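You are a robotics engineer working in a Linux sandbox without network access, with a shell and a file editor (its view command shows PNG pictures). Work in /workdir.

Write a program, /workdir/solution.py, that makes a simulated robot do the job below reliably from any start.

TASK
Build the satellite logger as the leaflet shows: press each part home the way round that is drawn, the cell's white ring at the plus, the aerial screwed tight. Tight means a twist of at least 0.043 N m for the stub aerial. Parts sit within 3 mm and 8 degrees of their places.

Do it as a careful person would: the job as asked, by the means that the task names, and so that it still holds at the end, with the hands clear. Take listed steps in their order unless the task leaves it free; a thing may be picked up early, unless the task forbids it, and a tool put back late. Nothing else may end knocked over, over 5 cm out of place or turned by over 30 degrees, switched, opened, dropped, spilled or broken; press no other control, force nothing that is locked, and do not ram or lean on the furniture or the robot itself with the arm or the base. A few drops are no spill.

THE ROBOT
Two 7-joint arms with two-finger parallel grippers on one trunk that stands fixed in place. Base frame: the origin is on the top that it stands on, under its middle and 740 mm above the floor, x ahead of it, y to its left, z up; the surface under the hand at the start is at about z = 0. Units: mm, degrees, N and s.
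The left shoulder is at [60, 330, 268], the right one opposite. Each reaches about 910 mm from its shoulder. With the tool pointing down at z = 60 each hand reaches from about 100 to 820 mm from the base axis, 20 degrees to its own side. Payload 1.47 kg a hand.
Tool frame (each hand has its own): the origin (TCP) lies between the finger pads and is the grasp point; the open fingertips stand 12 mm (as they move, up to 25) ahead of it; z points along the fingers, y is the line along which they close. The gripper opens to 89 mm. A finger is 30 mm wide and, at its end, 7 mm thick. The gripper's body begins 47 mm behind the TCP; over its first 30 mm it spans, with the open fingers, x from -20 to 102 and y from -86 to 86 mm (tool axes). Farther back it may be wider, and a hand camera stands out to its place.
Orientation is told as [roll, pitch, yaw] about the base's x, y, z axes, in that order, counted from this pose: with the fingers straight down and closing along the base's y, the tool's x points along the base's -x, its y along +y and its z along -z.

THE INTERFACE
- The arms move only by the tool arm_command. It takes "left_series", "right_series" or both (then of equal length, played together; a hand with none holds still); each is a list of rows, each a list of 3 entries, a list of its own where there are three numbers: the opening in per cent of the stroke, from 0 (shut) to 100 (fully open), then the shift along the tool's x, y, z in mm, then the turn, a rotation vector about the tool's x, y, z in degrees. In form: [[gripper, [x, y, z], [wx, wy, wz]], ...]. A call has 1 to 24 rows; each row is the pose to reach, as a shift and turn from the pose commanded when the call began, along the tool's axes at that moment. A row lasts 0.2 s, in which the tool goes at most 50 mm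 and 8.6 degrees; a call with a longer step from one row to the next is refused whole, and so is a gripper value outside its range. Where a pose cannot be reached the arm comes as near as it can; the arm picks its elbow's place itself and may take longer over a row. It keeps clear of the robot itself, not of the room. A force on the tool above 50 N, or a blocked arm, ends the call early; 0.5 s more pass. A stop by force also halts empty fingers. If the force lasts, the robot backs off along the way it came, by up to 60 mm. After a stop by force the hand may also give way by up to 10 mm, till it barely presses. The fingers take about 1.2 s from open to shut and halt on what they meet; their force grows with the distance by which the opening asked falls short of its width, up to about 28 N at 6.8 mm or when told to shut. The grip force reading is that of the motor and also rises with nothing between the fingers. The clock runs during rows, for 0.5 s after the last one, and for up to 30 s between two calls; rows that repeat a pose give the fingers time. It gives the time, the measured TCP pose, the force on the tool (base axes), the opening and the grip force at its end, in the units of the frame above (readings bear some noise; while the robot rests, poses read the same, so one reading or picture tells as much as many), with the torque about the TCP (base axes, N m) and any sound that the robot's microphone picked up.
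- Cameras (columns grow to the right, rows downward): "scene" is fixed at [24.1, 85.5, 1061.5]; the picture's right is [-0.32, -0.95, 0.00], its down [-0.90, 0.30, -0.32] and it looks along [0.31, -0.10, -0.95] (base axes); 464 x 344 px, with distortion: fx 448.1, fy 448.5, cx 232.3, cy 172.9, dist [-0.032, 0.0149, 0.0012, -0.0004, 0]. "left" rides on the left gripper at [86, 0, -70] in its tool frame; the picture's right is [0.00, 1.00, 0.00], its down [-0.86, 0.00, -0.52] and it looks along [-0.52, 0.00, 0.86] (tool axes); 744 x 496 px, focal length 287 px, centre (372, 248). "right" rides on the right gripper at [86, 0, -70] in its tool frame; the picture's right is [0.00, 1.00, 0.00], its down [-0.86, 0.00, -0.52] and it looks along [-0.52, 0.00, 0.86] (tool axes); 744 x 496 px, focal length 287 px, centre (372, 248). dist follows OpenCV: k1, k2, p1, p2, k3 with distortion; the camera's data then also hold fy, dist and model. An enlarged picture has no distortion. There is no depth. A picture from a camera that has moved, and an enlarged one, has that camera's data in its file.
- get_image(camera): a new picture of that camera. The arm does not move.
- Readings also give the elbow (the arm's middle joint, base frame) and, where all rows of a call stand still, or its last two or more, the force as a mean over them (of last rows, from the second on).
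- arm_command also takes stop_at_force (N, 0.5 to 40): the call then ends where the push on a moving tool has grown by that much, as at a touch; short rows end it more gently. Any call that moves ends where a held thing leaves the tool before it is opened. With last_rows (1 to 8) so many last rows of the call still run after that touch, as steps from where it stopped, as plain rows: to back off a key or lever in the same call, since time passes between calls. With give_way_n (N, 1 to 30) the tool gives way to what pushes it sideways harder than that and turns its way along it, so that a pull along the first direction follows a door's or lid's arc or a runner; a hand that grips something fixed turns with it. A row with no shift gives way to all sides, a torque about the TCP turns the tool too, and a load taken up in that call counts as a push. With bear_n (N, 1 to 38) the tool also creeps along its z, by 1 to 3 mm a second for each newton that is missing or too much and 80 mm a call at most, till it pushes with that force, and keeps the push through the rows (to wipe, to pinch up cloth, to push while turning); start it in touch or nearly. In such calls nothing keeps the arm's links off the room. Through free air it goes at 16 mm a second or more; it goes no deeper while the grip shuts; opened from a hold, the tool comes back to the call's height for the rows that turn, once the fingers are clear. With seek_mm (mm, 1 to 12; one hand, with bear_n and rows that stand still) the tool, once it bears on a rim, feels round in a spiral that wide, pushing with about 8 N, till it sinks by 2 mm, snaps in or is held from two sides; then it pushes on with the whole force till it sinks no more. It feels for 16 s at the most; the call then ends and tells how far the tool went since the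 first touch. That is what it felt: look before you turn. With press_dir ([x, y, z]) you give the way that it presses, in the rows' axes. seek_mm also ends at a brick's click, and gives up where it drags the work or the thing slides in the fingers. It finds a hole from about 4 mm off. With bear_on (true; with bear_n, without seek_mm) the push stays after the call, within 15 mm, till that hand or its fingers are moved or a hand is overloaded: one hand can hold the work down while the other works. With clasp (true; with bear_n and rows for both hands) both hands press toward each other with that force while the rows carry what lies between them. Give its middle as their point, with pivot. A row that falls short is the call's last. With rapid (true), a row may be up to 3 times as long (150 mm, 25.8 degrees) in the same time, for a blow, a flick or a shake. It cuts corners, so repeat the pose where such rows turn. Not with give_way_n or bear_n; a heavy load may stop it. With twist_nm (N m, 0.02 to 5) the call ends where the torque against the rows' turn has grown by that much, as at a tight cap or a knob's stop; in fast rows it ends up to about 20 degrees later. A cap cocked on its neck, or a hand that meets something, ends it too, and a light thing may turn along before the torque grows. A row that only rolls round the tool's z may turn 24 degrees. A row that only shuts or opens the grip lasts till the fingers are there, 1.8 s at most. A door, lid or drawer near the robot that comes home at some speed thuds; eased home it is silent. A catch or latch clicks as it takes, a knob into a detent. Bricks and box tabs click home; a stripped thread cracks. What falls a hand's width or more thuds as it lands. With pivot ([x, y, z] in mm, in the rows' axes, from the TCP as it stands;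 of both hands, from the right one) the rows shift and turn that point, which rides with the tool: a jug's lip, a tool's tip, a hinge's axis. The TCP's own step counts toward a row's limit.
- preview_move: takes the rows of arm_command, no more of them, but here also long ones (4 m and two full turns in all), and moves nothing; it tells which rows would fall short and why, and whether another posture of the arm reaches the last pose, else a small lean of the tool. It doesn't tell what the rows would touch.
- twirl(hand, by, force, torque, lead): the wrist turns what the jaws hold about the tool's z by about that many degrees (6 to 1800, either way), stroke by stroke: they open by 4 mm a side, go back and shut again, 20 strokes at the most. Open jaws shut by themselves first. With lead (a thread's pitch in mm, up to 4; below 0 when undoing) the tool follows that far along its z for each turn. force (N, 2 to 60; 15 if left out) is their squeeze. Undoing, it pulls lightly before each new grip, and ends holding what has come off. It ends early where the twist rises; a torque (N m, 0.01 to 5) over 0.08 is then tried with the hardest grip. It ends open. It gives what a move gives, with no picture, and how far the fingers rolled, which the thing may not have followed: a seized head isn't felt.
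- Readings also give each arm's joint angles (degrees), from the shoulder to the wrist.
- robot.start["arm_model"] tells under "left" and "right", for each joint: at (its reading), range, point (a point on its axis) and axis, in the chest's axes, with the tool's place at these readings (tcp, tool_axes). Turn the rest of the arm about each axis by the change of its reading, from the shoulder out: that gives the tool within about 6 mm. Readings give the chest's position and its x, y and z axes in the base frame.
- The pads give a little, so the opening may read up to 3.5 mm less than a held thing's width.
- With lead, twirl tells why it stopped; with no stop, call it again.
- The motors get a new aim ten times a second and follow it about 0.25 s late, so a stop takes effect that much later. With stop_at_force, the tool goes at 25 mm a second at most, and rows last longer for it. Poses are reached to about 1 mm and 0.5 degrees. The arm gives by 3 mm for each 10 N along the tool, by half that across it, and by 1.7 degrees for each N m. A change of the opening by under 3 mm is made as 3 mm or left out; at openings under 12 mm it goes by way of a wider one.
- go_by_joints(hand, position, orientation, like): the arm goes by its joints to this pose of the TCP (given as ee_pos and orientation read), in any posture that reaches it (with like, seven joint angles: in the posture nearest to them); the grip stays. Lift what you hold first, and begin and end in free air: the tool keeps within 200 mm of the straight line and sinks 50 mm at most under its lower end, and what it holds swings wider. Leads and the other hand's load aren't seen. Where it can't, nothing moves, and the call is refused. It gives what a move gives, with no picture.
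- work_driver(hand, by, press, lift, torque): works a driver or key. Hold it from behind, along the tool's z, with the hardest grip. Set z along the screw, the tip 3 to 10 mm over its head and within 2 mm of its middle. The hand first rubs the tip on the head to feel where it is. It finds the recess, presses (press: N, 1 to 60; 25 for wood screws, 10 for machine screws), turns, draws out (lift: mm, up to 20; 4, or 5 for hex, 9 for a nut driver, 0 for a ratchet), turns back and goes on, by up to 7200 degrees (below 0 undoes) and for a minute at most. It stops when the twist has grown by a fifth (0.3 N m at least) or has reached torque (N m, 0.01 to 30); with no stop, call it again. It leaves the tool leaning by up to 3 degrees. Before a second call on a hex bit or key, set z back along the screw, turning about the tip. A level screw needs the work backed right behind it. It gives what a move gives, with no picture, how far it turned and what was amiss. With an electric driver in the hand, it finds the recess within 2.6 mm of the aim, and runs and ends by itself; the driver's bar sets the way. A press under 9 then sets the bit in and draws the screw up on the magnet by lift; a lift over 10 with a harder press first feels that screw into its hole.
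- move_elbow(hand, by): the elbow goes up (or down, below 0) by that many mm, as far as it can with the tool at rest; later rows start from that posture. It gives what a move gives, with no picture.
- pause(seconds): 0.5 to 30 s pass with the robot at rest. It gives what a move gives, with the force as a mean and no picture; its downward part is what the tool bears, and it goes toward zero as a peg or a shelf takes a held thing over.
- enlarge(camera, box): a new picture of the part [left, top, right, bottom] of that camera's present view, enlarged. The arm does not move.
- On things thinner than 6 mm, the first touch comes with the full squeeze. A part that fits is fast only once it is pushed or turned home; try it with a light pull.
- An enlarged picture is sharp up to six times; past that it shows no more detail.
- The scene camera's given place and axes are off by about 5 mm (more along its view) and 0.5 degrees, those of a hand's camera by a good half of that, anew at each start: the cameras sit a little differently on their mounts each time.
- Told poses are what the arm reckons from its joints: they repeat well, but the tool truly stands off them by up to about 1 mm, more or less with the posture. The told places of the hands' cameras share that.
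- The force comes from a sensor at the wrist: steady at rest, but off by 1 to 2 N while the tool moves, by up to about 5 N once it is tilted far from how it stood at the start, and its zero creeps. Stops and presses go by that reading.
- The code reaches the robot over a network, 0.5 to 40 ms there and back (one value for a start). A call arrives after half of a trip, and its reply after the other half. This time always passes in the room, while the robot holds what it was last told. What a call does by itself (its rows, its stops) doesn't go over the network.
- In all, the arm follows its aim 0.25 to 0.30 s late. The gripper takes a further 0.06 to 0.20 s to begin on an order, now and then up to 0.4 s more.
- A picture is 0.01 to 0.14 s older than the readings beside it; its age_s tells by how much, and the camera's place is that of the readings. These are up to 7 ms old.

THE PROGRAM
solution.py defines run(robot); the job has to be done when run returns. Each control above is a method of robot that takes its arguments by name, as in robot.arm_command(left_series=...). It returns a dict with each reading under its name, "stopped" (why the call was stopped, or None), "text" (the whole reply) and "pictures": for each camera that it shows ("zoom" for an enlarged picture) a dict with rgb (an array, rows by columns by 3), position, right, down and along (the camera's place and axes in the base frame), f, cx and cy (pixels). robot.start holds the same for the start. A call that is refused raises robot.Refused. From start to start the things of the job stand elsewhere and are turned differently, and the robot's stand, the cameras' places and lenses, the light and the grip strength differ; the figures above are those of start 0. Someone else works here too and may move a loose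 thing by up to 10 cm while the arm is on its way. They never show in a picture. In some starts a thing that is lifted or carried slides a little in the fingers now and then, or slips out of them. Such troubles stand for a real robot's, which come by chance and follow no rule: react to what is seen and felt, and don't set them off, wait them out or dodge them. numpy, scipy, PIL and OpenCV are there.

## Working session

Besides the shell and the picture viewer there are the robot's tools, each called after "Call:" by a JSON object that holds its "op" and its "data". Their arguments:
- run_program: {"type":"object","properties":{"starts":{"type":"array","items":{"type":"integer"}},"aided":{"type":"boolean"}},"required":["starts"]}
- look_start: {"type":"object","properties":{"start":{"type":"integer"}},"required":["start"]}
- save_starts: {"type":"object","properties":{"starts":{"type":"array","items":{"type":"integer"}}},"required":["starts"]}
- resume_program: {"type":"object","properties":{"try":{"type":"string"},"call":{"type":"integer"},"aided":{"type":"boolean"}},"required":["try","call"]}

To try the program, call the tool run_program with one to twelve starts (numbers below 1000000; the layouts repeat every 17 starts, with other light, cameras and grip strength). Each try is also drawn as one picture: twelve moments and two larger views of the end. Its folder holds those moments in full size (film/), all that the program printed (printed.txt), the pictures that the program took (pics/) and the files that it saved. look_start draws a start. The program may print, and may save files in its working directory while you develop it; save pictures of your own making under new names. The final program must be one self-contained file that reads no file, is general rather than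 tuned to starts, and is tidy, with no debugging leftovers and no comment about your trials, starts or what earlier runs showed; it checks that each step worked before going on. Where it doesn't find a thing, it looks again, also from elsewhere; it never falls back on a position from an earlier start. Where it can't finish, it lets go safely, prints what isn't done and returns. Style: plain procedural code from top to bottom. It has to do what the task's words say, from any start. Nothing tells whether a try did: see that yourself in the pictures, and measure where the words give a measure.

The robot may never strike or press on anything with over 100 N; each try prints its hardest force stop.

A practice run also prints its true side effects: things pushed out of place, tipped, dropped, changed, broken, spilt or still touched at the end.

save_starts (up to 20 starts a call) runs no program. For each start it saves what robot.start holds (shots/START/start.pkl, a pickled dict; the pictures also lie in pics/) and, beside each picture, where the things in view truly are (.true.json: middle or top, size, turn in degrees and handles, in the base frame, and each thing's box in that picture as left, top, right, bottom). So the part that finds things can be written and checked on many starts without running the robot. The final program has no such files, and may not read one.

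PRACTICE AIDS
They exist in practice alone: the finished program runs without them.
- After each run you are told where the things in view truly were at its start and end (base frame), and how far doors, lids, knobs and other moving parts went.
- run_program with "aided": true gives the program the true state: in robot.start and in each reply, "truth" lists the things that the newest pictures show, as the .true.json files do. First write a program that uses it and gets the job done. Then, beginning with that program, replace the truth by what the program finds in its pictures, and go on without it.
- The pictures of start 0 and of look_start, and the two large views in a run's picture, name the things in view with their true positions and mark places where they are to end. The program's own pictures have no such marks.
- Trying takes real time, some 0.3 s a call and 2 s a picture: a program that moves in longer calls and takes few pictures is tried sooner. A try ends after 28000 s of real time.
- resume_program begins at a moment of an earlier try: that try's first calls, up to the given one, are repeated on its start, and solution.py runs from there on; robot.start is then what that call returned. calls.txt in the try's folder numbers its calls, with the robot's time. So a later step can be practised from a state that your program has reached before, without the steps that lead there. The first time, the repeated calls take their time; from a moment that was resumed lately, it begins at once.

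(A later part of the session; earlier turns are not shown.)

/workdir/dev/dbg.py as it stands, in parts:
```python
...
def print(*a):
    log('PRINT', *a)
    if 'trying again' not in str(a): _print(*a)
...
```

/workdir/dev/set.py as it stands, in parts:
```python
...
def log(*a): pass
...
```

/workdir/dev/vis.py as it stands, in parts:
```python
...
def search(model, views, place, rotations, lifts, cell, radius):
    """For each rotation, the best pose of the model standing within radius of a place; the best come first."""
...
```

```bash
cd /workdir; cat dev/kin.py dev/vis.py
```

```text
import numpy as np
import cv2
from functools import cache, partial
from itertools import product
from types import SimpleNamespace
from scipy.fft import irfft2, next_fast_len, rfft2
from scipy.ndimage import gaussian_filter
from scipy.optimize import least_squares
from scipy.spatial import ConvexHull
from scipy.spatial.distance import cdist
from scipy.spatial.transform import Rotation

HANDS = ("left", "right")
SIDE = {"left": 1, "right": -1}
W = SimpleNamespace()


def frame(position=(0, 0, 0), rotation=None):
    T = np.eye(4)
    T[:3, 3] = position
    if rotation is not None:
        T[:3, :3] = rotation
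    return T


def turn(axis, degrees):
    """Rotation matrix about "x", "y" or "z"."""
    return Rotation.from_euler(axis, degrees, degrees=True).as_matrix()


def apply(T, points):
    return np.asarray(points, float) @ T[:3, :3].T + T[:3, 3]


def shifted(T, shift):
    return frame(T[:3, 3] + shift, T[:3, :3])


def about(point, R):
    """The turn by R about a point."""
    return frame(point - R @ point, R)


def nudge(T, step):
    """T moved in its own axes by three shifts (mm) and a rotation vector (rad)."""
    return T @ frame(step[:3], Rotation.from_rotvec(step[3:]).as_matrix())


def step_between(A, B):
    D = np.linalg.inv(A) @ B
    return np.r_[D[:3, 3], Rotation.from_matrix(D[:3, :3]).as_rotvec()]


def angle_between(a, b):
    return np.degrees(np.arctan2(np.linalg.norm(np.cross(a, b)), np.dot(a, b)))


UP = np.array([0.0, 0.0, 1.0])
DOWN = np.diag([-1.0, 1.0, -1.0])


def pointing_down(position, yaw):
    return frame(position, turn("z", yaw) @ DOWN)


def call(name, **arguments):
    reply = getattr(W.robot, name)(**arguments)
    W.readings.update(reply)
    W.snapped |= "snap" in reply["text"]
    return reply


def tool(hand):
    angles = W.readings[hand + "_orientation"]
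    return frame(W.readings[hand + "_ee_pos"], turn("xyz", angles) @ DOWN)


def joints(hand):
    return np.array(W.readings[hand + "_joint angles"], float)


def forward(hand, q):
    """Tool pose, Jacobian and the joints' places at these joint angles."""
    model = W.robot.start["arm_model"][hand]
    T = frame(W.robot.start["chest position"])
    points, axes = [], []
    for point, axis, change in zip(model["point"], model["axis"], np.radians(q - model["at"])):
        points.append(apply(T, point))
        axes.append(T[:3, :3] @ axis)
        T = T @ about(point, cv2.Rodrigues(np.array(axis) / np.linalg.norm(axis) * change)[0])
    u, _, vt = np.linalg.svd(np.array(model["tool_axes"]).T)
    T = T @ frame(model["tcp"], u @ vt)
    return T, np.hstack([np.cross(axes, T[:3, 3] - points), axes]).T, np.array(points)


def inverse(hand, T, q):
    """Joint angles for a tool pose with the elbow up, found from q; None if out of reach."""
    q = np.array(q, float)
    scale = np.array([1, 1, 1, 300, 300, 300])
    for _ in range(40):
        now, J, _ = forward(hand, q)
        spin = cv2.Rodrigues(T[:3, :3] @ now[:3, :3].T)[0].ravel()
        error = np.r_[np.r_[T[:3, 3] - now[:3, 3], spin] * scale, -np.radians(q[2]) * 300]
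        if np.linalg.norm(error) < 0.5:
            return q
        J = np.vstack([J * scale[:, None], np.eye(7)[2] * 300])
        step = np.degrees(np.linalg.solve(J.T @ J + 100 * np.eye(7), J.T @ error))
        q += step * min(1, 25 / np.abs(step).max())
    return None


def bearing(hand, position):
    return np.degrees(np.arctan2(position[1] - 330 * SIDE[hand], position[0] - 60))


def posture(hand, T):
    """The natural joint angles for a tool pose; None if out of reach."""
    azimuth = bearing(hand, T[:3, 3])
    level = Rotation.align_vectors([[0, 0, -1]], [T[:3, 2]])[0].as_matrix() @ T[:3, 0]
    wrist = SIDE[hand] * (np.degrees(np.arctan2(level[1], level[0])) - azimuth)
    q = inverse(hand, T, [-SIDE[hand] * azimuth, 0, 0, 120, 0, 60, wrist])
    if q is not None:
        q[6] = (q[6] + 180) % 360 - 180
    return q


# ---------------------------------------------------------------- solid models

def box(colour, x, y, width, depth, low, high, rim=None, sides=4, taper=1.0):
    """An upright box; rim is the colour of its sides where that differs."""
    return SimpleNamespace(colour=colour, rim=rim or colour, sides=sides, taper=taper,
                           middle=np.array([x, y, (low + high) / 2]), half=np.array([width, depth, high - low]) / 2)


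def rod(colour, x, y, diameter, low, high, rim=None, taper=1.0):
    return box(colour, x, y, diameter, diameter, low, high, rim, 24, taper)


def corners_of(solid):
    """The lower and the upper corners of a solid."""
    angles = np.arange(solid.sides) * 2 * np.pi / solid.sides
    ring = np.array([[1, -1], [1, 1], [-1, 1], [-1, -1]]) if solid.sides == 4 else np.c_[np.cos(angles), np.sin(angles)]
    return [solid.middle + solid.half * np.c_[ring * scale, np.full(solid.sides, z)] for scale, z in ((1, -1), (solid.taper, 1))]


def unit(vectors):
    return vectors / (np.linalg.norm(vectors, axis=-1, keepdims=True) + 1e-12)


def spread(length, spacing):
    count = max(1, int(round(length / spacing)))
    return (np.arange(count) + 0.5) / count


def build(solids, spacing):
    """A model: the planes of each solid, and sample points along the edges and on the faces.

    An edge row holds the point, the direction, the normals of both faces and their colour numbers.
    A face row holds the point, the normal, the area and the colour number.
    """
    planes, edges, faces = [], [], []
    for index, solid in enumerate(solids):
        cap, rim, height = 2 * index, 2 * index + 1, 2 * solid.half[2]
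        lower, upper = corners_of(solid)
        normals = unit(np.cross(np.roll(lower, -1, axis=0) - lower, upper - lower))
        planes.append((np.vstack([normals, UP, -UP]), np.r_[(normals * lower).sum(1), upper[0, 2], -lower[0, 2]] - 0.01))
        for k, normal in enumerate(normals):
            following = (k + 1) % solid.sides
            for ring, out in ((upper, UP), (lower, -UP)):
                run = ring[following] - ring[k]
                edges += [np.r_[ring[k] + t * run, unit(run), normal, out, rim, cap] for t in spread(np.linalg.norm(run), spacing)]
            if height > 1:
                rise, length = upper[k] - lower[k], np.linalg.norm(run)
                edges += [np.r_[lower[k] + t * rise, unit(rise), normal, normals[k - 1], rim, rim] for t in spread(height, spacing)]
                spots = [lower[k] + t * rise + s * run * (1 + t * (solid.taper - 1))
                         for s in spread(length, 2 * spacing) for t in spread(height, 2 * spacing)]
                faces += [np.r_[spot, normal, length * height / len(spots), rim] for spot in spots]
        xs, ys = (2 * spread(2 * half, 2 * spacing) - 1 for half in solid.half[:2])
        for scale, z in ((1, -1), (solid.taper, 1)):
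            area = 4 * solid.half[0] * solid.half[1] * scale ** 2 / len(xs) / len(ys)
            faces += [np.r_[solid.middle + solid.half * (x * scale, y * scale, z), z * UP, area, cap]
                      for x in xs for y in ys if solid.sides == 4 or np.hypot(x, y) < 1]
    corners = np.vstack([ring for solid in solids for ring in corners_of(solid)])
    model = SimpleNamespace(solids=solids, planes=planes, edges=np.array(edges), faces=np.array(faces),
                            colours=np.array([(solid.colour, solid.rim) for solid in solids]).ravel(),
                            hull=corners[ConvexHull(corners).vertices])
    model.faces = model.faces[~hidden(model, model.faces[:, :3], model.faces[:, :3] + 0.3 * model.faces[:, 3:6])]
    return model


def hidden(model, points, eye):
    """Which of the points a solid of the model hides from the eye."""
    result = np.zeros(len(points), bool)
    for normal, offset in model.planes:
        rate = (eye - points) @ normal.T
        rate[np.abs(rate) < 1e-9] = 1e-9
        t = (offset - points @ normal.T) / rate
        enter = np.where(rate < 0, t, 0).max(1).clip(0)
        result |= np.where(rate > 0, t, 1).min(1).clip(None, 1) > enter
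    return result


# ---------------------------------------------------------------- pictures

def project(view, points):
    """Array positions (column, row) and depths of points in the base frame."""
    local = (points - view.pose[:3, 3]) @ view.pose[:3, :3]
    depth = np.maximum(local[..., 2], 1e-3)
    return view.f * local[..., :2] / depth[..., None] + view.centre, depth


def inside(view, pixels, margin=0):
    rows, columns = view.rgb.shape[:2]
    return (pixels >= margin).all(-1) & (pixels[..., 0] <= columns - 1 - margin) & (pixels[..., 1] <= rows - 1 - margin)


def sample(image, pixels, mode=cv2.INTER_LINEAR):
    return cv2.remap(image, pixels.astype(np.float32), None, mode, borderMode=cv2.BORDER_REPLICATE)


def blocked(view, points, blockers):
    """Which of the points other things (pairs of model and pose) hide in the view."""
    result = np.zeros(len(points), bool)
    for model, T in blockers:
        back = np.linalg.inv(T)
        result |= hidden(model, apply(back, points), apply(back, view.pose[:3, 3]))
    return result


def edge_offsets(model, T, view, reach, blockers):
    """How far the picture's edges lie from the outlines of the model's colours, in mm across the view."""
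    eye = apply(np.linalg.inv(T), view.pose[:3, 3])
    edges = model.edges
    first, second = (((eye - edges[:, :3]) * edges[:, k:k + 3]).sum(1) > 0 for k in (6, 9))
    colours = model.colours[edges[:, 12:14].astype(int)]
    pixels, depth = project(view, apply(T, edges[:, :3]))
    keep = (first != second) | (first & (colours[:, 0] != colours[:, 1]))
    keep &= inside(view, pixels, 3 + reach * view.f / np.median(depth))
    keep[keep] = ~hidden(model, edges[keep, :3], eye) & ~blocked(view, apply(T, edges[keep, :3]), view.blockers + blockers)
    if not keep.any():
        return None
    edges, second, colours = edges[keep], second[keep], np.where(second, colours[:, 1], colours[:, 0])[keep]
    normals = unit(np.cross(edges[:, 3:6], eye - edges[:, :3]))
    outward = (normals * np.where(second[:, None], edges[:, 6:9], edges[:, 9:12])).sum(1)
    normals = (normals * np.sign(outward)[:, None]) @ T[:3, :3].T
    points, steps = apply(T, edges[:, :3]), np.linspace(-1.25, 1.25, 31) * reach
    lines = points[:, None] + steps[:, None] * normals[:, None]
    pixels = project(view, lines)[0]
    way = unit(pixels[:, -1:] - pixels[:, :1])
    slope = sample(view.slopes[0], pixels) * way[..., :1] + sample(view.slopes[1], pixels) * way[..., 1:]
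    strength, fitting = np.sqrt((slope ** 2).mean(2)), np.ones(lines.shape[:2])
    for colour in set(colours):
        rows, aside = colours == colour, 0.6 * normals[colours == colour, None]
        if colour in SHADE:
            strength[rows] = (-SHADE[colour] * slope[rows].mean(2)).clip(0)
        else:
            fitting[rows] += (lookup(view, colour, lines[rows] - aside) - lookup(view, colour, lines[rows] + aside)).clip(-0.7)
    left, peak, right = strength[:, :-2], strength[:, 1:-1], strength[:, 2:]
    merit = np.sqrt(peak) * ((peak > left) & (peak >= right)) * (fitting * np.exp(-(steps / reach) ** 2))[:, 1:-1]
    rows, best = np.arange(len(edges)), merit.argmax(1)
    left, peak, right = left[rows, best], peak[rows, best], right[rows, best]
    fine = (right - left) / np.maximum(2 * (2 * peak - left - right), 1e-6)
    offsets = steps[1:-1][best] + fine.clip(-0.5, 0.5) * (steps[1] - steps[0])
    weights = (merit.max(1) > 0) * peak ** 2 / (peak ** 2 + 9)
    return SimpleNamespace(edges=edges, points=points, normals=normals, offsets=offsets, weights=weights)


def moved(T, step, axes):
    """T shifted, and turned about its own origin, along the given axes."""
    return frame(T[:3, 3] + axes @ step[:3], Rotation.from_rotvec(axes @ step[3:6]).as_matrix() @ T[:3, :3])


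def refine(model, T, views, reaches, freedom=(20, 20, 20, 30, 30, 30), axes=np.eye(3), blockers=(), prior=None):
    """Pose at which the model's outlines lie on the edges in the views, and the share of them that do.

    freedom is how far (mm, degrees) the pose is expected to differ from the prior along the axes.
    All outlines may also swell or shrink a little together, and each of several views may shift
    a little by itself, as the arm's readings do.
    """
    prior = T if prior is None else prior
    stiffness = 1 / np.r_[freedom[:3], np.radians(freedom[3:]), 0.06, [0.3 if len(views) > 1 else 1e-3] * 3 * len(views)] ** 2
    drift, share = np.zeros((len(views), 3)), 0.0
    for reach in reaches:
        blocks, offsets, weights = [], [], []
        for k, view in enumerate(views):
            found = edge_offsets(model, shifted(T, drift[k]), view, reach, list(blockers))
            if found:
                block = np.zeros((len(found.offsets), len(stiffness)))
                block[:, :3] = found.normals @ axes
                block[:, 3:6] = np.cross(found.points - T[:3, 3], found.normals) @ axes
                block[:, 6] = 1
                block[:, 7 + 3 * k:10 + 3 * k] = found.normals
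                blocks.append(block)
                offsets.append(found.offsets)
                weights.append(found.weights)
        if not blocks:
            return T, 0.0
        J, offsets, weights = np.vstack(blocks), np.concatenate(offsets), np.concatenate(weights)
        spin = Rotation.from_matrix(T[:3, :3] @ prior[:3, :3].T).as_rotvec()
        so_far = np.r_[(T[:3, 3] - prior[:3, 3]) @ axes, spin @ axes, 0, drift.ravel()]
        step = np.zeros(len(stiffness))
        for width in (0.7, 0.5, 0.35, 0.25, 0.25):
            w = weights / (1 + ((offsets - J @ step) / (width * reach)) ** 2) ** 2 / max(0.4, reach / 2) ** 2
            step = np.linalg.solve((J.T * w) @ J + np.diag(stiffness), (J.T * w) @ offsets - stiffness * so_far)
        T, drift = moved(T, step, axes), drift + step[7:].reshape(-1, 3)
        share = float(np.mean(weights * (np.abs(offsets - J @ step) < 0.4 * reach)))
    return T, share


SHADE = {"white": 1, "silk": 1, "black": -1, "slate": -1, "hole": -1}
PALETTE = {"mat": (125, 145, 158), "table": (175, 171, 160), "navy": (8, 26, 48), "cloth": (35, 85, 135),
           "green": (35, 125, 55), "teal": (35, 122, 84), "red": (150, 18, 4), "purple": (90, 22, 122),
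           "blue": (12, 72, 145), "yellow": (140, 110, 4), "gold": (210, 170, 40), "brown": (62, 52, 36),
           "black": (24, 19, 13), "olive": (85, 75, 30), "grey": (55, 48, 42), "slate": (80, 77, 74),
           "metal": (200, 196, 188), "cream": (215, 205, 185), "white": (200, 195, 180)}


def colour_tables():
    """For each colour, how much (-1 to 1) a pixel value speaks for it: over the table, over either, over the mat."""
    density = {}
    for name, rgb in PALETTE.items():
        matt = name in ("mat", "table")
        shade, glare = np.meshgrid(np.linspace(0.3, 1.5, 49), np.r_[0, np.geomspace(0.002, 0.02 if matt else 0.35, 30)])
        weight = (np.exp(-((shade - 1.05) / 0.36) ** 2) + 0.04 if matt else np.exp(-((shade - 0.95) / 0.45) ** 2)) * np.where(glare == 0, 25, 1)
        pixels = 255 * ((shade[..., None] * rgb / 255) ** 2.2 + glare[..., None]).clip(0, 0.999) ** (1 / 2.2)
        counts = np.histogramdd(pixels.reshape(-1, 3), 43, [(0, 258)] * 3, weights=weight.ravel())[0]
        density[name] = gaussian_filter(counts / counts.sum(), 0.9 if matt else 1.3).ravel()
    for name in ("teal", "brown", "blue"):
        density[name] = 0.65 * density[name] + 0.25 * density["metal"] + 0.05 * (density["gold"] + density["black"])
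    density["olive"] = 0.8 * density["olive"] + 0.1 * (density["table"] + density["black"])
    density["glass"] = 0.6 * density["black"] + 0.2 * (density["grey"] + density["metal"])
    density["slate"] += density["black"]
    anything = 1 / 43 ** 3
    floor = np.array([share * density["mat"] + (1 - share) * density["table"] for share in (0.02, 0.5, 0.98)])
    tables = {"floor": np.tanh(np.log((floor + 0.01 * anything) / (2 * anything + 0.5 * density["black"])))}
    for name, own in density.items():
        rest = 0.15 * anything + sum(0.08 * density[other] for other in ("black", "navy", "cloth") if other != name)
        rest = rest + (floor if name != "mat" else 0 * floor + density["table"] + anything)
        tables[name] = (own - rest) / (own + rest)
    tables["rubber"], tables["mirror"] = tables["black"], -0.5 * tables["black"].clip(0)
    return {name: table.astype(np.float32).ravel() for name, table in tables.items()}


TABLES = colour_tables()


def white_balance(images):
    """Gains that bring the table and the mat in these images to their colours; under any cast the mat is bluer by a fixed step."""
    pixels = np.vstack([image[::6, ::6].reshape(-1, 3) for image in images]).astype(float)
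    pixels = pixels[(pixels.min(1) > 50) & (pixels.max(1) < 250)]
    blueness = np.log(pixels[:, 2] / pixels[:, 0])
    groups = ([np.abs(blueness - level - step) < 0.05 for step in (0, 0.32)] for level in np.arange(-0.9, 0.7, 0.01))
    table, mat = max(groups, key=lambda pair: pair[0].sum() * pair[1].sum())
    ratio = np.vstack([PALETTE["table"] / pixels[table], PALETTE["mat"] / pixels[mat]])
    return np.median(ratio / ratio[:, 1:2], axis=0) * np.median(ratio[:, 1])


def make_view(picture, correction=np.eye(4), gain=1.0, mat=None, blockers=()):
    """A picture with its camera's corrected pose, its gradients and the colour bin of each pixel."""
    axes = np.c_[picture["right"], picture["down"], picture["along"]]
    told = frame(picture["position"], Rotation.from_matrix(axes).as_matrix())
    smooth = cv2.GaussianBlur(picture["rgb"].astype(np.float32), (0, 0), 0.9)
    view = SimpleNamespace(rgb=picture["rgb"], f=picture["f"], centre=np.array([picture["cx"], picture["cy"]]) - 0.5,
                           told=told, pose=told @ correction, blockers=list(blockers), maps={},
                           slopes=[cv2.Sobel(smooth, -1, dx, 1 - dx, scale=1 / 8) for dx in (1, 0)])
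    ground = 1
    if mat is not None:
        rows, columns = np.indices(smooth.shape[:2])
        rays = np.dstack([columns - view.centre[0], rows - view.centre[1], 0 * rows + view.f]) @ view.pose[:3, :3].T
        spots = view.pose[:3, 3] + rays * (view.pose[2, 3] - MAT_TOP / 2) / np.maximum(-rays[..., 2:], 1)
        ground = np.digitize(within_mat(mat, spots), (-6, 6))
    view.balanced = (smooth * gain).clip(0, 255).astype(np.uint8)
    view.bins = (view.balanced // 6 @ np.array([43 * 43, 43, 1]) + ground * 43 ** 3).astype(np.int32)
    return view


def within_mat(mat, points):
    """How far (mm) the points lie inside the mat's outline."""
    return (np.array(MAT_SIZE) / 2 - np.abs(apply(np.linalg.inv(mat), points)[..., :2])).min(-1)


def likeness(view, colour):
    """Image of how much each pixel speaks for the colour."""
    if colour not in view.maps:
        view.maps[colour] = TABLES[colour][view.bins]
    return view.maps[colour]


def lookup(view, colour, points):
    """The likeness at the places of a 2-D array of points; 0 outside the picture."""
    pixels = project(view, points)[0].clip(-9, 2000).astype(np.float32)
    return cv2.remap(likeness(view, colour), pixels, None, cv2.INTER_LINEAR)


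# ---------------------------------------------------------------- finding a model's pose

def visible_faces(model, T, view):
    """For each colour, the model's face points that the view shows and the areas that they cover in it."""
    eye = apply(np.linalg.inv(T), view.pose[:3, 3])
    faces = model.faces[model.faces[:, 3:6] @ eye > 0]
    faces = faces[~hidden(model, faces[:, :3], eye) & ~blocked(view, apply(T, faces[:, :3]), view.blockers)]
    colours = model.colours[faces[:, 7].astype(int)]
    areas = faces[:, 6] * (faces[:, 3:6] @ eye) / np.linalg.norm(eye)
    return [(colour, faces[colours == colour], areas[colours == colour]) for colour in sorted(set(colours) & set(TABLES))]


def agreement(model, poses, views):
    """For each of some poses near the first, the area (mm2) of the model whose colours the views confirm."""
    poses, score = np.array(poses), np.zeros(len(poses))
    for view in views:
        sight = unit(np.einsum("kji,kj->ki", poses[:, :3, :3], view.pose[:3, 3] - poses[:, :3, 3]))
        for colour, faces, _ in visible_faces(model, poses[0], view):
            points = faces[:, :3] @ poses[:, :3, :3].transpose(0, 2, 1) + poses[:, None, :3, 3]
            score += (lookup(view, colour, points) * (sight @ faces[:, 3:6].T).clip(0)) @ faces[:, 6]
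    return score / len(views)


def search(model, views, place, rotations, lifts, cell, radius):
    """For each rotation, the best pose of the model standing within radius of a place; the best come first."""
    size = next_fast_len(int(2 * (radius + np.ptp(model.hull, axis=0).max() * 0.7) / cell), real=True)
    plane = place[2] + np.mean(lifts) + np.ptp(model.hull[:, 2]) / 2
    steps = ((np.arange(3 * size) - 1) / 3 - size // 2) * cell
    grid = np.dstack(np.broadcast_arrays(place[0] + steps[:, None], place[1] + steps[None], plane))
    spectra = [{colour: rfft2(cv2.resize(lookup(view, colour, grid), (size, size), interpolation=cv2.INTER_AREA))
                for colour in set(model.colours) & set(TABLES)} for view in views]
    waves = np.dstack(np.meshgrid(np.fft.fftfreq(size), np.fft.rfftfreq(size), indexing="ij"))
    rays = np.array([(place[0], place[1], plane) - view.pose[:3, 3] for view in views])
    parallax = np.array([[np.exp(-2j * np.pi * waves @ ray[:2] / ray[2] * lift / cell) for ray in rays] for lift in lifts])
    shifts = (np.arange(size) - size // 2) * cell
    outside = np.hypot(shifts[:, None], shifts[None]) > radius
    found = []
    for R in rotations:
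        hull = model.hull @ R.T
        T = frame(place - np.r_[hull[:, :2].mean(0), hull[:, 2].min()], R)
        products = np.zeros(parallax.shape[1:], complex)
        for product, view, spectrum in zip(products, views, spectra):
            eye = view.pose[:3, 3]
            for colour, faces, areas in visible_faces(model, T, view):
                ray = apply(T, faces[:, :3]) - eye
                cells = np.round((eye[:2] + ray[:, :2] * (plane - eye[2]) / ray[:, 2:] - place[:2]) / cell).astype(int) % size
                product += spectrum[colour] * rfft2(np.bincount(cells @ [size, 1], areas, size * size).reshape(size, size)).conj()
        scores = np.where(outside, -np.inf, irfft2((parallax * products).sum(1), (size, size)))
        k, i, j = np.unravel_index(scores.argmax(), scores.shape)
        found.append((scores.max() / len(views), shifted(T, [shifts[i], shifts[j], lifts[k]])))
    return sorted(found, key=lambda entry: -entry[0])


def polish(model, T, views, scatter, rounds=6):
    """The pose near T whose colours agree best, by rounds of random trials; scatter is in mm and degrees."""
    random, scatter = np.random.default_rng(0), np.r_[scatter[:3], np.radians(scatter[3:])]
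    for _ in range(rounds):
        steps = random.normal(size=(120, 6)) * scatter
        steps[0] = 0
        poses = np.tile(T, (len(steps), 1, 1))
        poses[:, :3, :3] = Rotation.from_rotvec(steps[:, 3:]).as_matrix() @ T[:3, :3]
        poses[:, :3, 3] += steps[:, :3]
        best = steps[np.argsort(-agreement(model, poses, views))[:12]]
        T, scatter = moved(T, best.mean(0), np.eye(3)), 0.3 * scatter + 0.7 * np.sqrt((best ** 2).mean(0))
    return T
```

```bash
cd /workdir; cat dev/off.py; cat tmp/d.sh tmp/seg.sh tmp/s.sh; ls runs | tail -30; df -h /workdir | tail -1
```

```text
import sys; sys.path.insert(0,'/workdir/dev')
import numpy as np, cv2
import pickle, time
from scipy.spatial import ConvexHull
from sheet import sheet, rect, gam
np.set_printoptions(suppress=True, precision=2, linewidth=170)
def load(*names):
    for n in names: exec(open(f'/workdir/dev/{n}.py').read(), globals())
def cam(view): return dict(position=view.pose[:3,3], right=view.pose[:3,0], down=view.pose[:3,1], along=view.pose[:3,2], f=view.f, cx=view.centre[0], cy=view.centre[1], rgb=view.rgb)
def overlay(model,T,view,reach=0.5,crop=None,g=0.7,blockers=()):
    im=gam(view.rgb,g).copy(); f=edge_offsets(model,T,view,reach,list(blockers))
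    s=1
    if crop:
        c,d=project(view,T[:3,3]+T[:3,:3]@model.hull.mean(0)); r=crop*view.f/d; s=200/r
        M=np.array([[s,0,200-s*c[0]],[0,s,200-s*c[1]]]); im=cv2.warpAffine(im,M,(400,400),flags=cv2.INTER_CUBIC)
    if f:
        px=project(view,f.points)[0]
        if crop: px=px*s+M[:,2]
        for p,o,w in zip(px,f.offsets,f.weights):
            cv2.circle(im,(int(p[0]*16),int(p[1]*16)),16,(0,255,0) if w>0.4 and abs(o)<0.2 else (255,0,0),-1,cv2.LINE_AA,4)
    return im
def fit_dims(solids, obs, spacing, reach, free, stiff=0.5, drift=0.4, blockers=()):
    """obs: list of [T, views, drift]; free: dict solid index -> string of which among 'xywdlh' may change"""
    model=build(solids,spacing); P=6*len(solids); H=np.eye(P)/stiff**2; g=np.zeros(P)
    mask=np.array([c in free.get(i,'') for i in range(len(solids)) for c in 'xywdlh'])
    res=[]
    for ob in obs:
        T,views=ob[0],ob[1]; n=6+3*len(views); rows=[];o=[];w=[]
        if len(ob)<3: ob.append(np.zeros((len(views),3)))
        for k,v in enumerate(views):
            f=edge_offsets(model,shifted(T,ob[2][k]),v,reach,list(blockers))
            if not f: continue
            B=np.zeros((len(f.offsets),n+P)); B[:,:3]=f.normals; B[:,3:6]=np.cross(f.points-T[:3,3],f.normals); B[:,6+3*k:9+3*k]=f.normals
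            nl=f.normals@T[:3,:3]
            for r,(e,m) in enumerate(zip(f.edges,nl)):
                i=int(e[12])//2; s=solids[i]; a=(e[:3]-s.middle)/s.half
                B[r,n+6*i:n+6*i+6]=[m[0],m[1],m[0]*a[0]/2,m[1]*a[1]/2,m[2]*(1-a[2])/2,m[2]*(1+a[2])/2]
                if s.half[2]<0.3: B[r,n+6*i+4:n+6*i+6]=[0,m[2]]
                if s.sides>4: B[r,n+6*i+2]+=B[r,n+6*i+3]; B[r,n+6*i+3]=0
            rows.append(B);o.append(f.offsets);w.append(f.weights)
        if not rows: continue
        B=np.vstack(rows); B[:,n:]*=mask; o=np.concatenate(o); w=np.concatenate(w)/(1+(o/(0.45*reach))**2)**2/0.3**2
        A=(B.T*w)@B; b=(B.T*w)@o
        A[:n,:n]+=np.diag(np.r_[[1e-3]*6,[1/drift**2 if len(views)>1 else 1e6]*(n-6)]); b[6:n]-=ob[2].ravel()/drift**2
        Ai=np.linalg.inv(A[:n,:n]); H+=A[n:,n:]-A[n:,:n]@Ai@A[:n,n:]; g+=b[n:]-A[n:,:n]@Ai@b[:n]
        res.append((ob,Ai,A[:n,n:],b[:n]))
    d=np.linalg.solve(H,g)
    for ob,Ai,C,b in res:
        st=Ai@(b-C@d); ob[0]=moved(ob[0],st,np.eye(3)); ob[2]=ob[2]+st[6:].reshape(-1,3)
    for s,e in zip(solids,d.reshape(-1,6)):
        if s.half[2]<0.3: e[4]=e[5]
        if s.sides>4: e[3]=e[2]
        s.middle=s.middle+[e[0],e[1],(e[4]+e[5])/2]; s.half=s.half+[e[2]/2,e[3]/2,(e[5]-e[4])/2]
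    return np.abs(d).max()
def show(solids,idx=None):
    for i,s in enumerate(solids):
        if idx is None or i in idx: print(i,s.colour,'rod' if s.sides>4 else 'box',np.round([s.middle[0],s.middle[1],2*s.half[0],2*s.half[1],s.middle[2]-s.half[2],s.middle[2]+s.half[2]],2))
def restore(run,start):
    state,pics=pickle.load(open(f'/workdir/runs/{run}_start{start}/dump.pkl','rb'))
    W.robot=SimpleNamespace(start=pickle.load(open(f'/workdir/shots/{start%17}/start.pkl','rb'))); W.readings=dict(W.robot.start)
    vars(W).update(state); W.loose=W.loose.astype(np.float32); W.seated=[]; W.failed=[]; W.looks=[]; W.taken=[]; W.shifts=0; W.way_back={}; map_fixed_things(); W.barred={h:[] for h in HANDS}; W.parked={h:limbs(h,posture(h,parking_pose(h))) for h in HANDS}
    for p in pics: p['rgb']=cv2.imdecode(p['jpg'],1); p['fingers']=(gripper(round(p['width'])),p['tool'])
    return pics
def ALL(*more): load('kin','vis','models','world','mot','plan','eye',*more)
def heat(area=None):
    area=area or np.s_[230:830,int(W.mat[1,3]+950-620):int(W.mat[1,3]+950+560)]
    return cv2.applyColorMap((np.sqrt(np.maximum(W.loose,W.fixed*(W.fixed>8))[area]/170).clip(0,1)*255).astype(np.uint8)[::-1,::-1],cv2.COLORMAP_TURBO)[...,::-1]
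#!/bin/bash
# story of a run in brief: tmp/d.sh 042_start89 FROM TO
awk -v a=${2:-0} -v b=${3:-99999} '{n=substr($1,2)+0} n>=a&&n<=b' /workdir/runs/$1/log.txt | grep -E "PRINT|TEST|plan|inspect|survey|DONE|  ! .*(stopped|reach)" | grep -v "test drop" | python3 -c "
import sys,re
for l in sys.stdin:
    l=re.sub(r'^\[(\d+) \d+\]',r'\1',l.strip()); l=re.sub(r'(\d)\.\d+(?=[ \]])',lambda m:m[0] if 0 else m[0],l)
    l=re.sub(r'\[([^\]]*)\]',lambda m:'['+' '.join(str(round(float(x))) for x in m[1].split())+']',l)
    l=re.sub(r'survey.*','SURVEY',l); l=re.sub(r'inspect \w+ \[[^\]]*\]','see',l); l=re.sub(r'(tilt|lean) (\d+)\.\d+',r'\1 \2',l)
    print(re.sub(' +',' ',l.replace('; trying again','').replace('PRINT ','').replace('share ',''))[:110],end=' | ' if 'DONE' not in l and 'TEST' not in l else '\n')
print()"
#!/bin/bash
# tmp/seg.sh RUN_startS from to [exclude] [width]
awk -v a=$2 -v b=$3 '{n=substr($1,2)+0} n>=a&&n<=b' /workdir/runs/$1/log.txt | grep -vE "${4:-press|eased|\] carrier}" | sed -E 's/ +/ /g; s/\[ /[/g; s/; trying again//' | cut -c1-${5:-140}
#!/bin/bash
# summary of runs: tmp/s.sh 030
for d in /workdir/runs/$1_start${2:-*}; do echo "== $d"; grep -E "PRINT|enter |DONE|stopped|twists|survey" $d/log.txt | sed -E 's/ +/ /g; s/; trying again//; s/PRINT //' | cut -c1-150 | awk '/DONE/{printf " DONE\n"; next} {printf "%s | ", $0} END{print ""}'; done
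036_start44
036_start45
037_start46
037_start47
037_start48
037_start49
037_start50
038_start58
038_start59
038_start61
038_start62
038_start65
039_start68
039_start69
039_start70
039_start71
039_start72
039_start73
040_start74
040_start77
040_start80
040_start81
040_start83
040_start84
041_start85
041_start86
041_start87
041_start88
042_start89
042_start90
/dev/vda        252G   12G   70G  15% /
```

```bash
cd /workdir; cat > tmp/st.py <<'E'
import re,glob,sys
rows=[]
for f in sorted(glob.glob('/workdir/runs/0[34][0-9]_start*/log.txt')):
    if int(f.split('/')[3][:3])<38: continue
    L=open(f).read().split('\n')
    for i,l in enumerate(L):
        m=re.search(r'inspect (\w+) .*share (-?[\d.]+) (-?[\d.]+) tilt ([\d.]+)',l)
        if not m: continue
        nxt=[x for x in L[i+1:i+30] if re.search(r'\] (plan|inspect|PRINT|shut)',x)][:2]
        acc=bool(nxt) and '] plan' in nxt[0]
        ok=acc and len(nxt)>1 and 'shut' in nxt[1]
        rows.append((m[1],float(m[2]),float(m[3]),float(m[4]),acc,ok,f.split('/')[3]))
import collections
for n in sorted(set(r[0] for r in rows)):
    a=sorted((r[1],r[2],int(r[3]),r[5]) for r in rows if r[0]==n and r[4])[:6]
    b=sorted(((r[1],r[2]) for r in rows if r[0]==n and not r[4]),key=lambda x:-x[0]-x[1]/8)[:9]
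    print(n,'ACC',a,'\n   REJ',b)
E
python3 tmp/st.py; cat tmp/g1.py; cat tmp/par.sh
```

```text
aerial ACC [(0.53, 0.93, 89, True), (0.55, 0.45, 0, True), (0.67, 0.9, 100, True), (0.69, 0.84, 89, True), (0.71, 0.93, 89, False), (0.72, 0.91, 89, False)] 
   REJ [(0.52, 0.95), (0.52, 0.94), (0.49, 0.94), (0.48, 0.94), (0.48, 0.91), (0.44, 0.81), (0.4, 0.85), (0.4, 0.76), (0.39, 0.53)]
cell ACC [(0.75, 0.85, 89, True), (0.75, 0.89, 89, True), (0.76, 0.81, 89, True), (0.76, 0.86, 89, True), (0.76, 0.87, 89, True), (0.76, 0.88, 90, True)] 
   REJ [(0.37, 0.25)]
charger ACC [(0.55, 0.45, 136, True), (0.63, 0.53, 2, True), (0.63, 0.62, 3, True), (0.64, 0.44, 39, True), (0.64, 0.59, 1, True), (0.65, 0.54, 72, True)] 
   REJ [(0.46, 0.6), (0.33, 0.55), (0.33, 0.18)]
controller ACC [(0.53, 0.43, 50, True), (0.59, 0.52, 0, False), (0.61, 0.81, 0, True), (0.62, 0.77, 2, True), (0.63, 0.47, 4, True), (0.63, 0.83, 0, True)] 
   REJ [(0.5, 0.27), (0.5, 0.26), (0.33, 0.26), (0.31, 0.04), (0.25, 0.27)]
display ACC [(0.68, 0.69, 0, True), (0.69, 0.69, 0, True), (0.7, 0.67, 0, True), (0.7, 0.68, 0, True), (0.71, 0.68, 0, True), (0.71, 0.7, 1, True)] 
   REJ []
encoder ACC [(0.69, 0.61, 111, True), (0.74, 0.3, 43, True), (0.75, 0.52, 43, True), (0.75, 0.68, 43, True), (0.76, 0.23, 43, True), (0.76, 0.51, 111, True)] 
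   REJ [(0.46, 0.69), (0.41, 0.65), (0.39, 0.62), (0.3, 0.26), (0.27, -0.18), (0.15, 0.04), (0.14, -0.08), (0.17, -0.33), (0.15, -0.22)]
knob ACC [(0.54, 0.41, 87, True), (0.55, 0.3, 87, True), (0.55, 0.35, 5, True), (0.57, 0.3, 89, True), (0.57, 0.37, 86, False), (0.6, 0.35, 3, True)] 
   REJ [(0.59, -0.07), (0.58, -0.12), (0.51, 0.37), (0.54, 0.09), (0.46, 0.66), (0.51, 0.15), (0.43, 0.68), (0.47, 0.16), (0.45, -0.06)]
memory ACC [(0.63, 0.17, 21, False), (0.72, 0.87, 179, True), (0.75, 0.84, 6, True), (0.75, 0.86, 0, True), (0.77, 0.41, 0, True), (0.78, 0.47, 0, True)] 
   REJ [(0.63, 0.47)]
radio ACC [(0.73, 0.84, 0, True), (0.75, 0.86, 0, True), (0.75, 0.9, 0, True), (0.76, 0.88, 0, True), (0.78, 0.87, 0, True), (0.79, 0.89, 0, True)] 
   REJ []
receiver ACC [(0.57, 0.21, 0, True), (0.6, 0.91, 2, True), (0.64, 0.78, 1, True), (0.64, 0.89, 1, False), (0.66, 0.2, 1, True), (0.66, 0.83, 1, True)] 
   REJ [(0.46, -0.01), (0.41, 0.08), (0.3, 0.39), (0.28, 0.5), (0.29, 0.38), (0.28, 0.43), (0.25, 0.58), (0.25, 0.55), (0.27, 0.35)]
sensor ACC [(0.56, 0.6, 172, False), (0.59, 0.81, 179, True), (0.63, 0.6, 152, True), (0.68, 0.78, 179, False), (0.71, 0.55, 179, True), (0.71, 0.78, 0, True)] 
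   REJ [(0.5, 0.48), (0.36, 0.7), (0.33, 0.63), (0.15, 0.39)]
terminal ACC [(0.62, 0.9, 90, True), (0.66, 0.89, 90, False), (0.67, 0.8, 89, True), (0.68, 0.94, 89, True), (0.69, 0.95, 89, True), (0.71, 0.81, 89, True)] 
   REJ [(0.47, 0.83), (0.52, 0.33), (0.52, 0.32), (0.49, 0.28), (0.42, 0.84), (0.49, 0.21), (0.47, 0.17), (0.45, 0.3), (0.44, 0.21)]
exec(open('dev/set.py').read())
mode=sys.argv[2]; only=sys.argv[3:]; R={}
for k in range(int(sys.argv[1]),17,2):
    out=[]
    for n,t,ps in layout(k):
        c=np.array(t['centre']); part=PARTS[n]; tag='%s%s'%(n[:4],'T'*int(W.floor[cells(c)]<1))
        if not only or n in only:
            if 'r' in mode:
                r=sightings(part,False); b=[(i,round(np.linalg.norm((p-c)[:2]))) for i,p in enumerate(r) if np.linalg.norm((p-c)[:2])<20][:1]
                if not b or b[0][0]>(n=='terminal') or b[0][1]>6: out.append(f'{tag} rank{b}')
            if 'f' in mode:
                V=[view_of(p) for p in ps[-3:]]; g=c+[2,-2,0]; g[2]=W.floor[cells(g)]
                _,T,sh,cs=fit(part,V,g,np.clip(0.6*part.size,12,26)); mid=apply(T,(part.hull.min(0)+part.hull.max(0))/2)
                yaw=np.degrees(np.arctan2(T[1,0],T[0,0])); tilt=angle_between(T[:3,2],UP)
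                bad=np.linalg.norm(mid-c)>4 or (not part.round and (abs(tilt-t['tilt'])>8 or (abs((yaw-t['yaw']+180)%360-180)>10 and abs(T[2,0])<0.8)))
                R[k,n,tuple(c)]=(T,sh,cs,bad)
                if bad or sh<0.6 or sh+cs/2<0.85: out.append('%s %.2f/%.2f%s'%(tag,sh,cs,' BAD(%.0f,%.0f/%d,%.0f)'%(np.linalg.norm(mid-c),tilt,t['tilt'],(yaw-t['yaw']+180)%360-180) if bad else ''))
        if n!='terminal' or out is None: W.taken.append(c)
        else: TT=globals().setdefault('TT',[]); TT.append(c); W.taken+=TT[-2:] if len(TT)%2==0 else []
    print(k,', '.join(out),flush=True)
if 'f' in mode and not only: pickle.dump(R,open(f'tmp/fits{sys.argv[1]}.pkl','wb'))
#!/bin/bash
# run a test on both halves of the layouts: tmp/par.sh tmp/g1.py args
export OMP_NUM_THREADS=1 OPENBLAS_NUM_THREADS=1; f=$1; shift
python3 $f 0 "$@" > tmp/o0.txt 2>&1 & python3 $f 1 "$@" > tmp/o1.txt 2>&1; wait; cat tmp/o0.txt tmp/o1.txt | sort -n -s -k1,1
```

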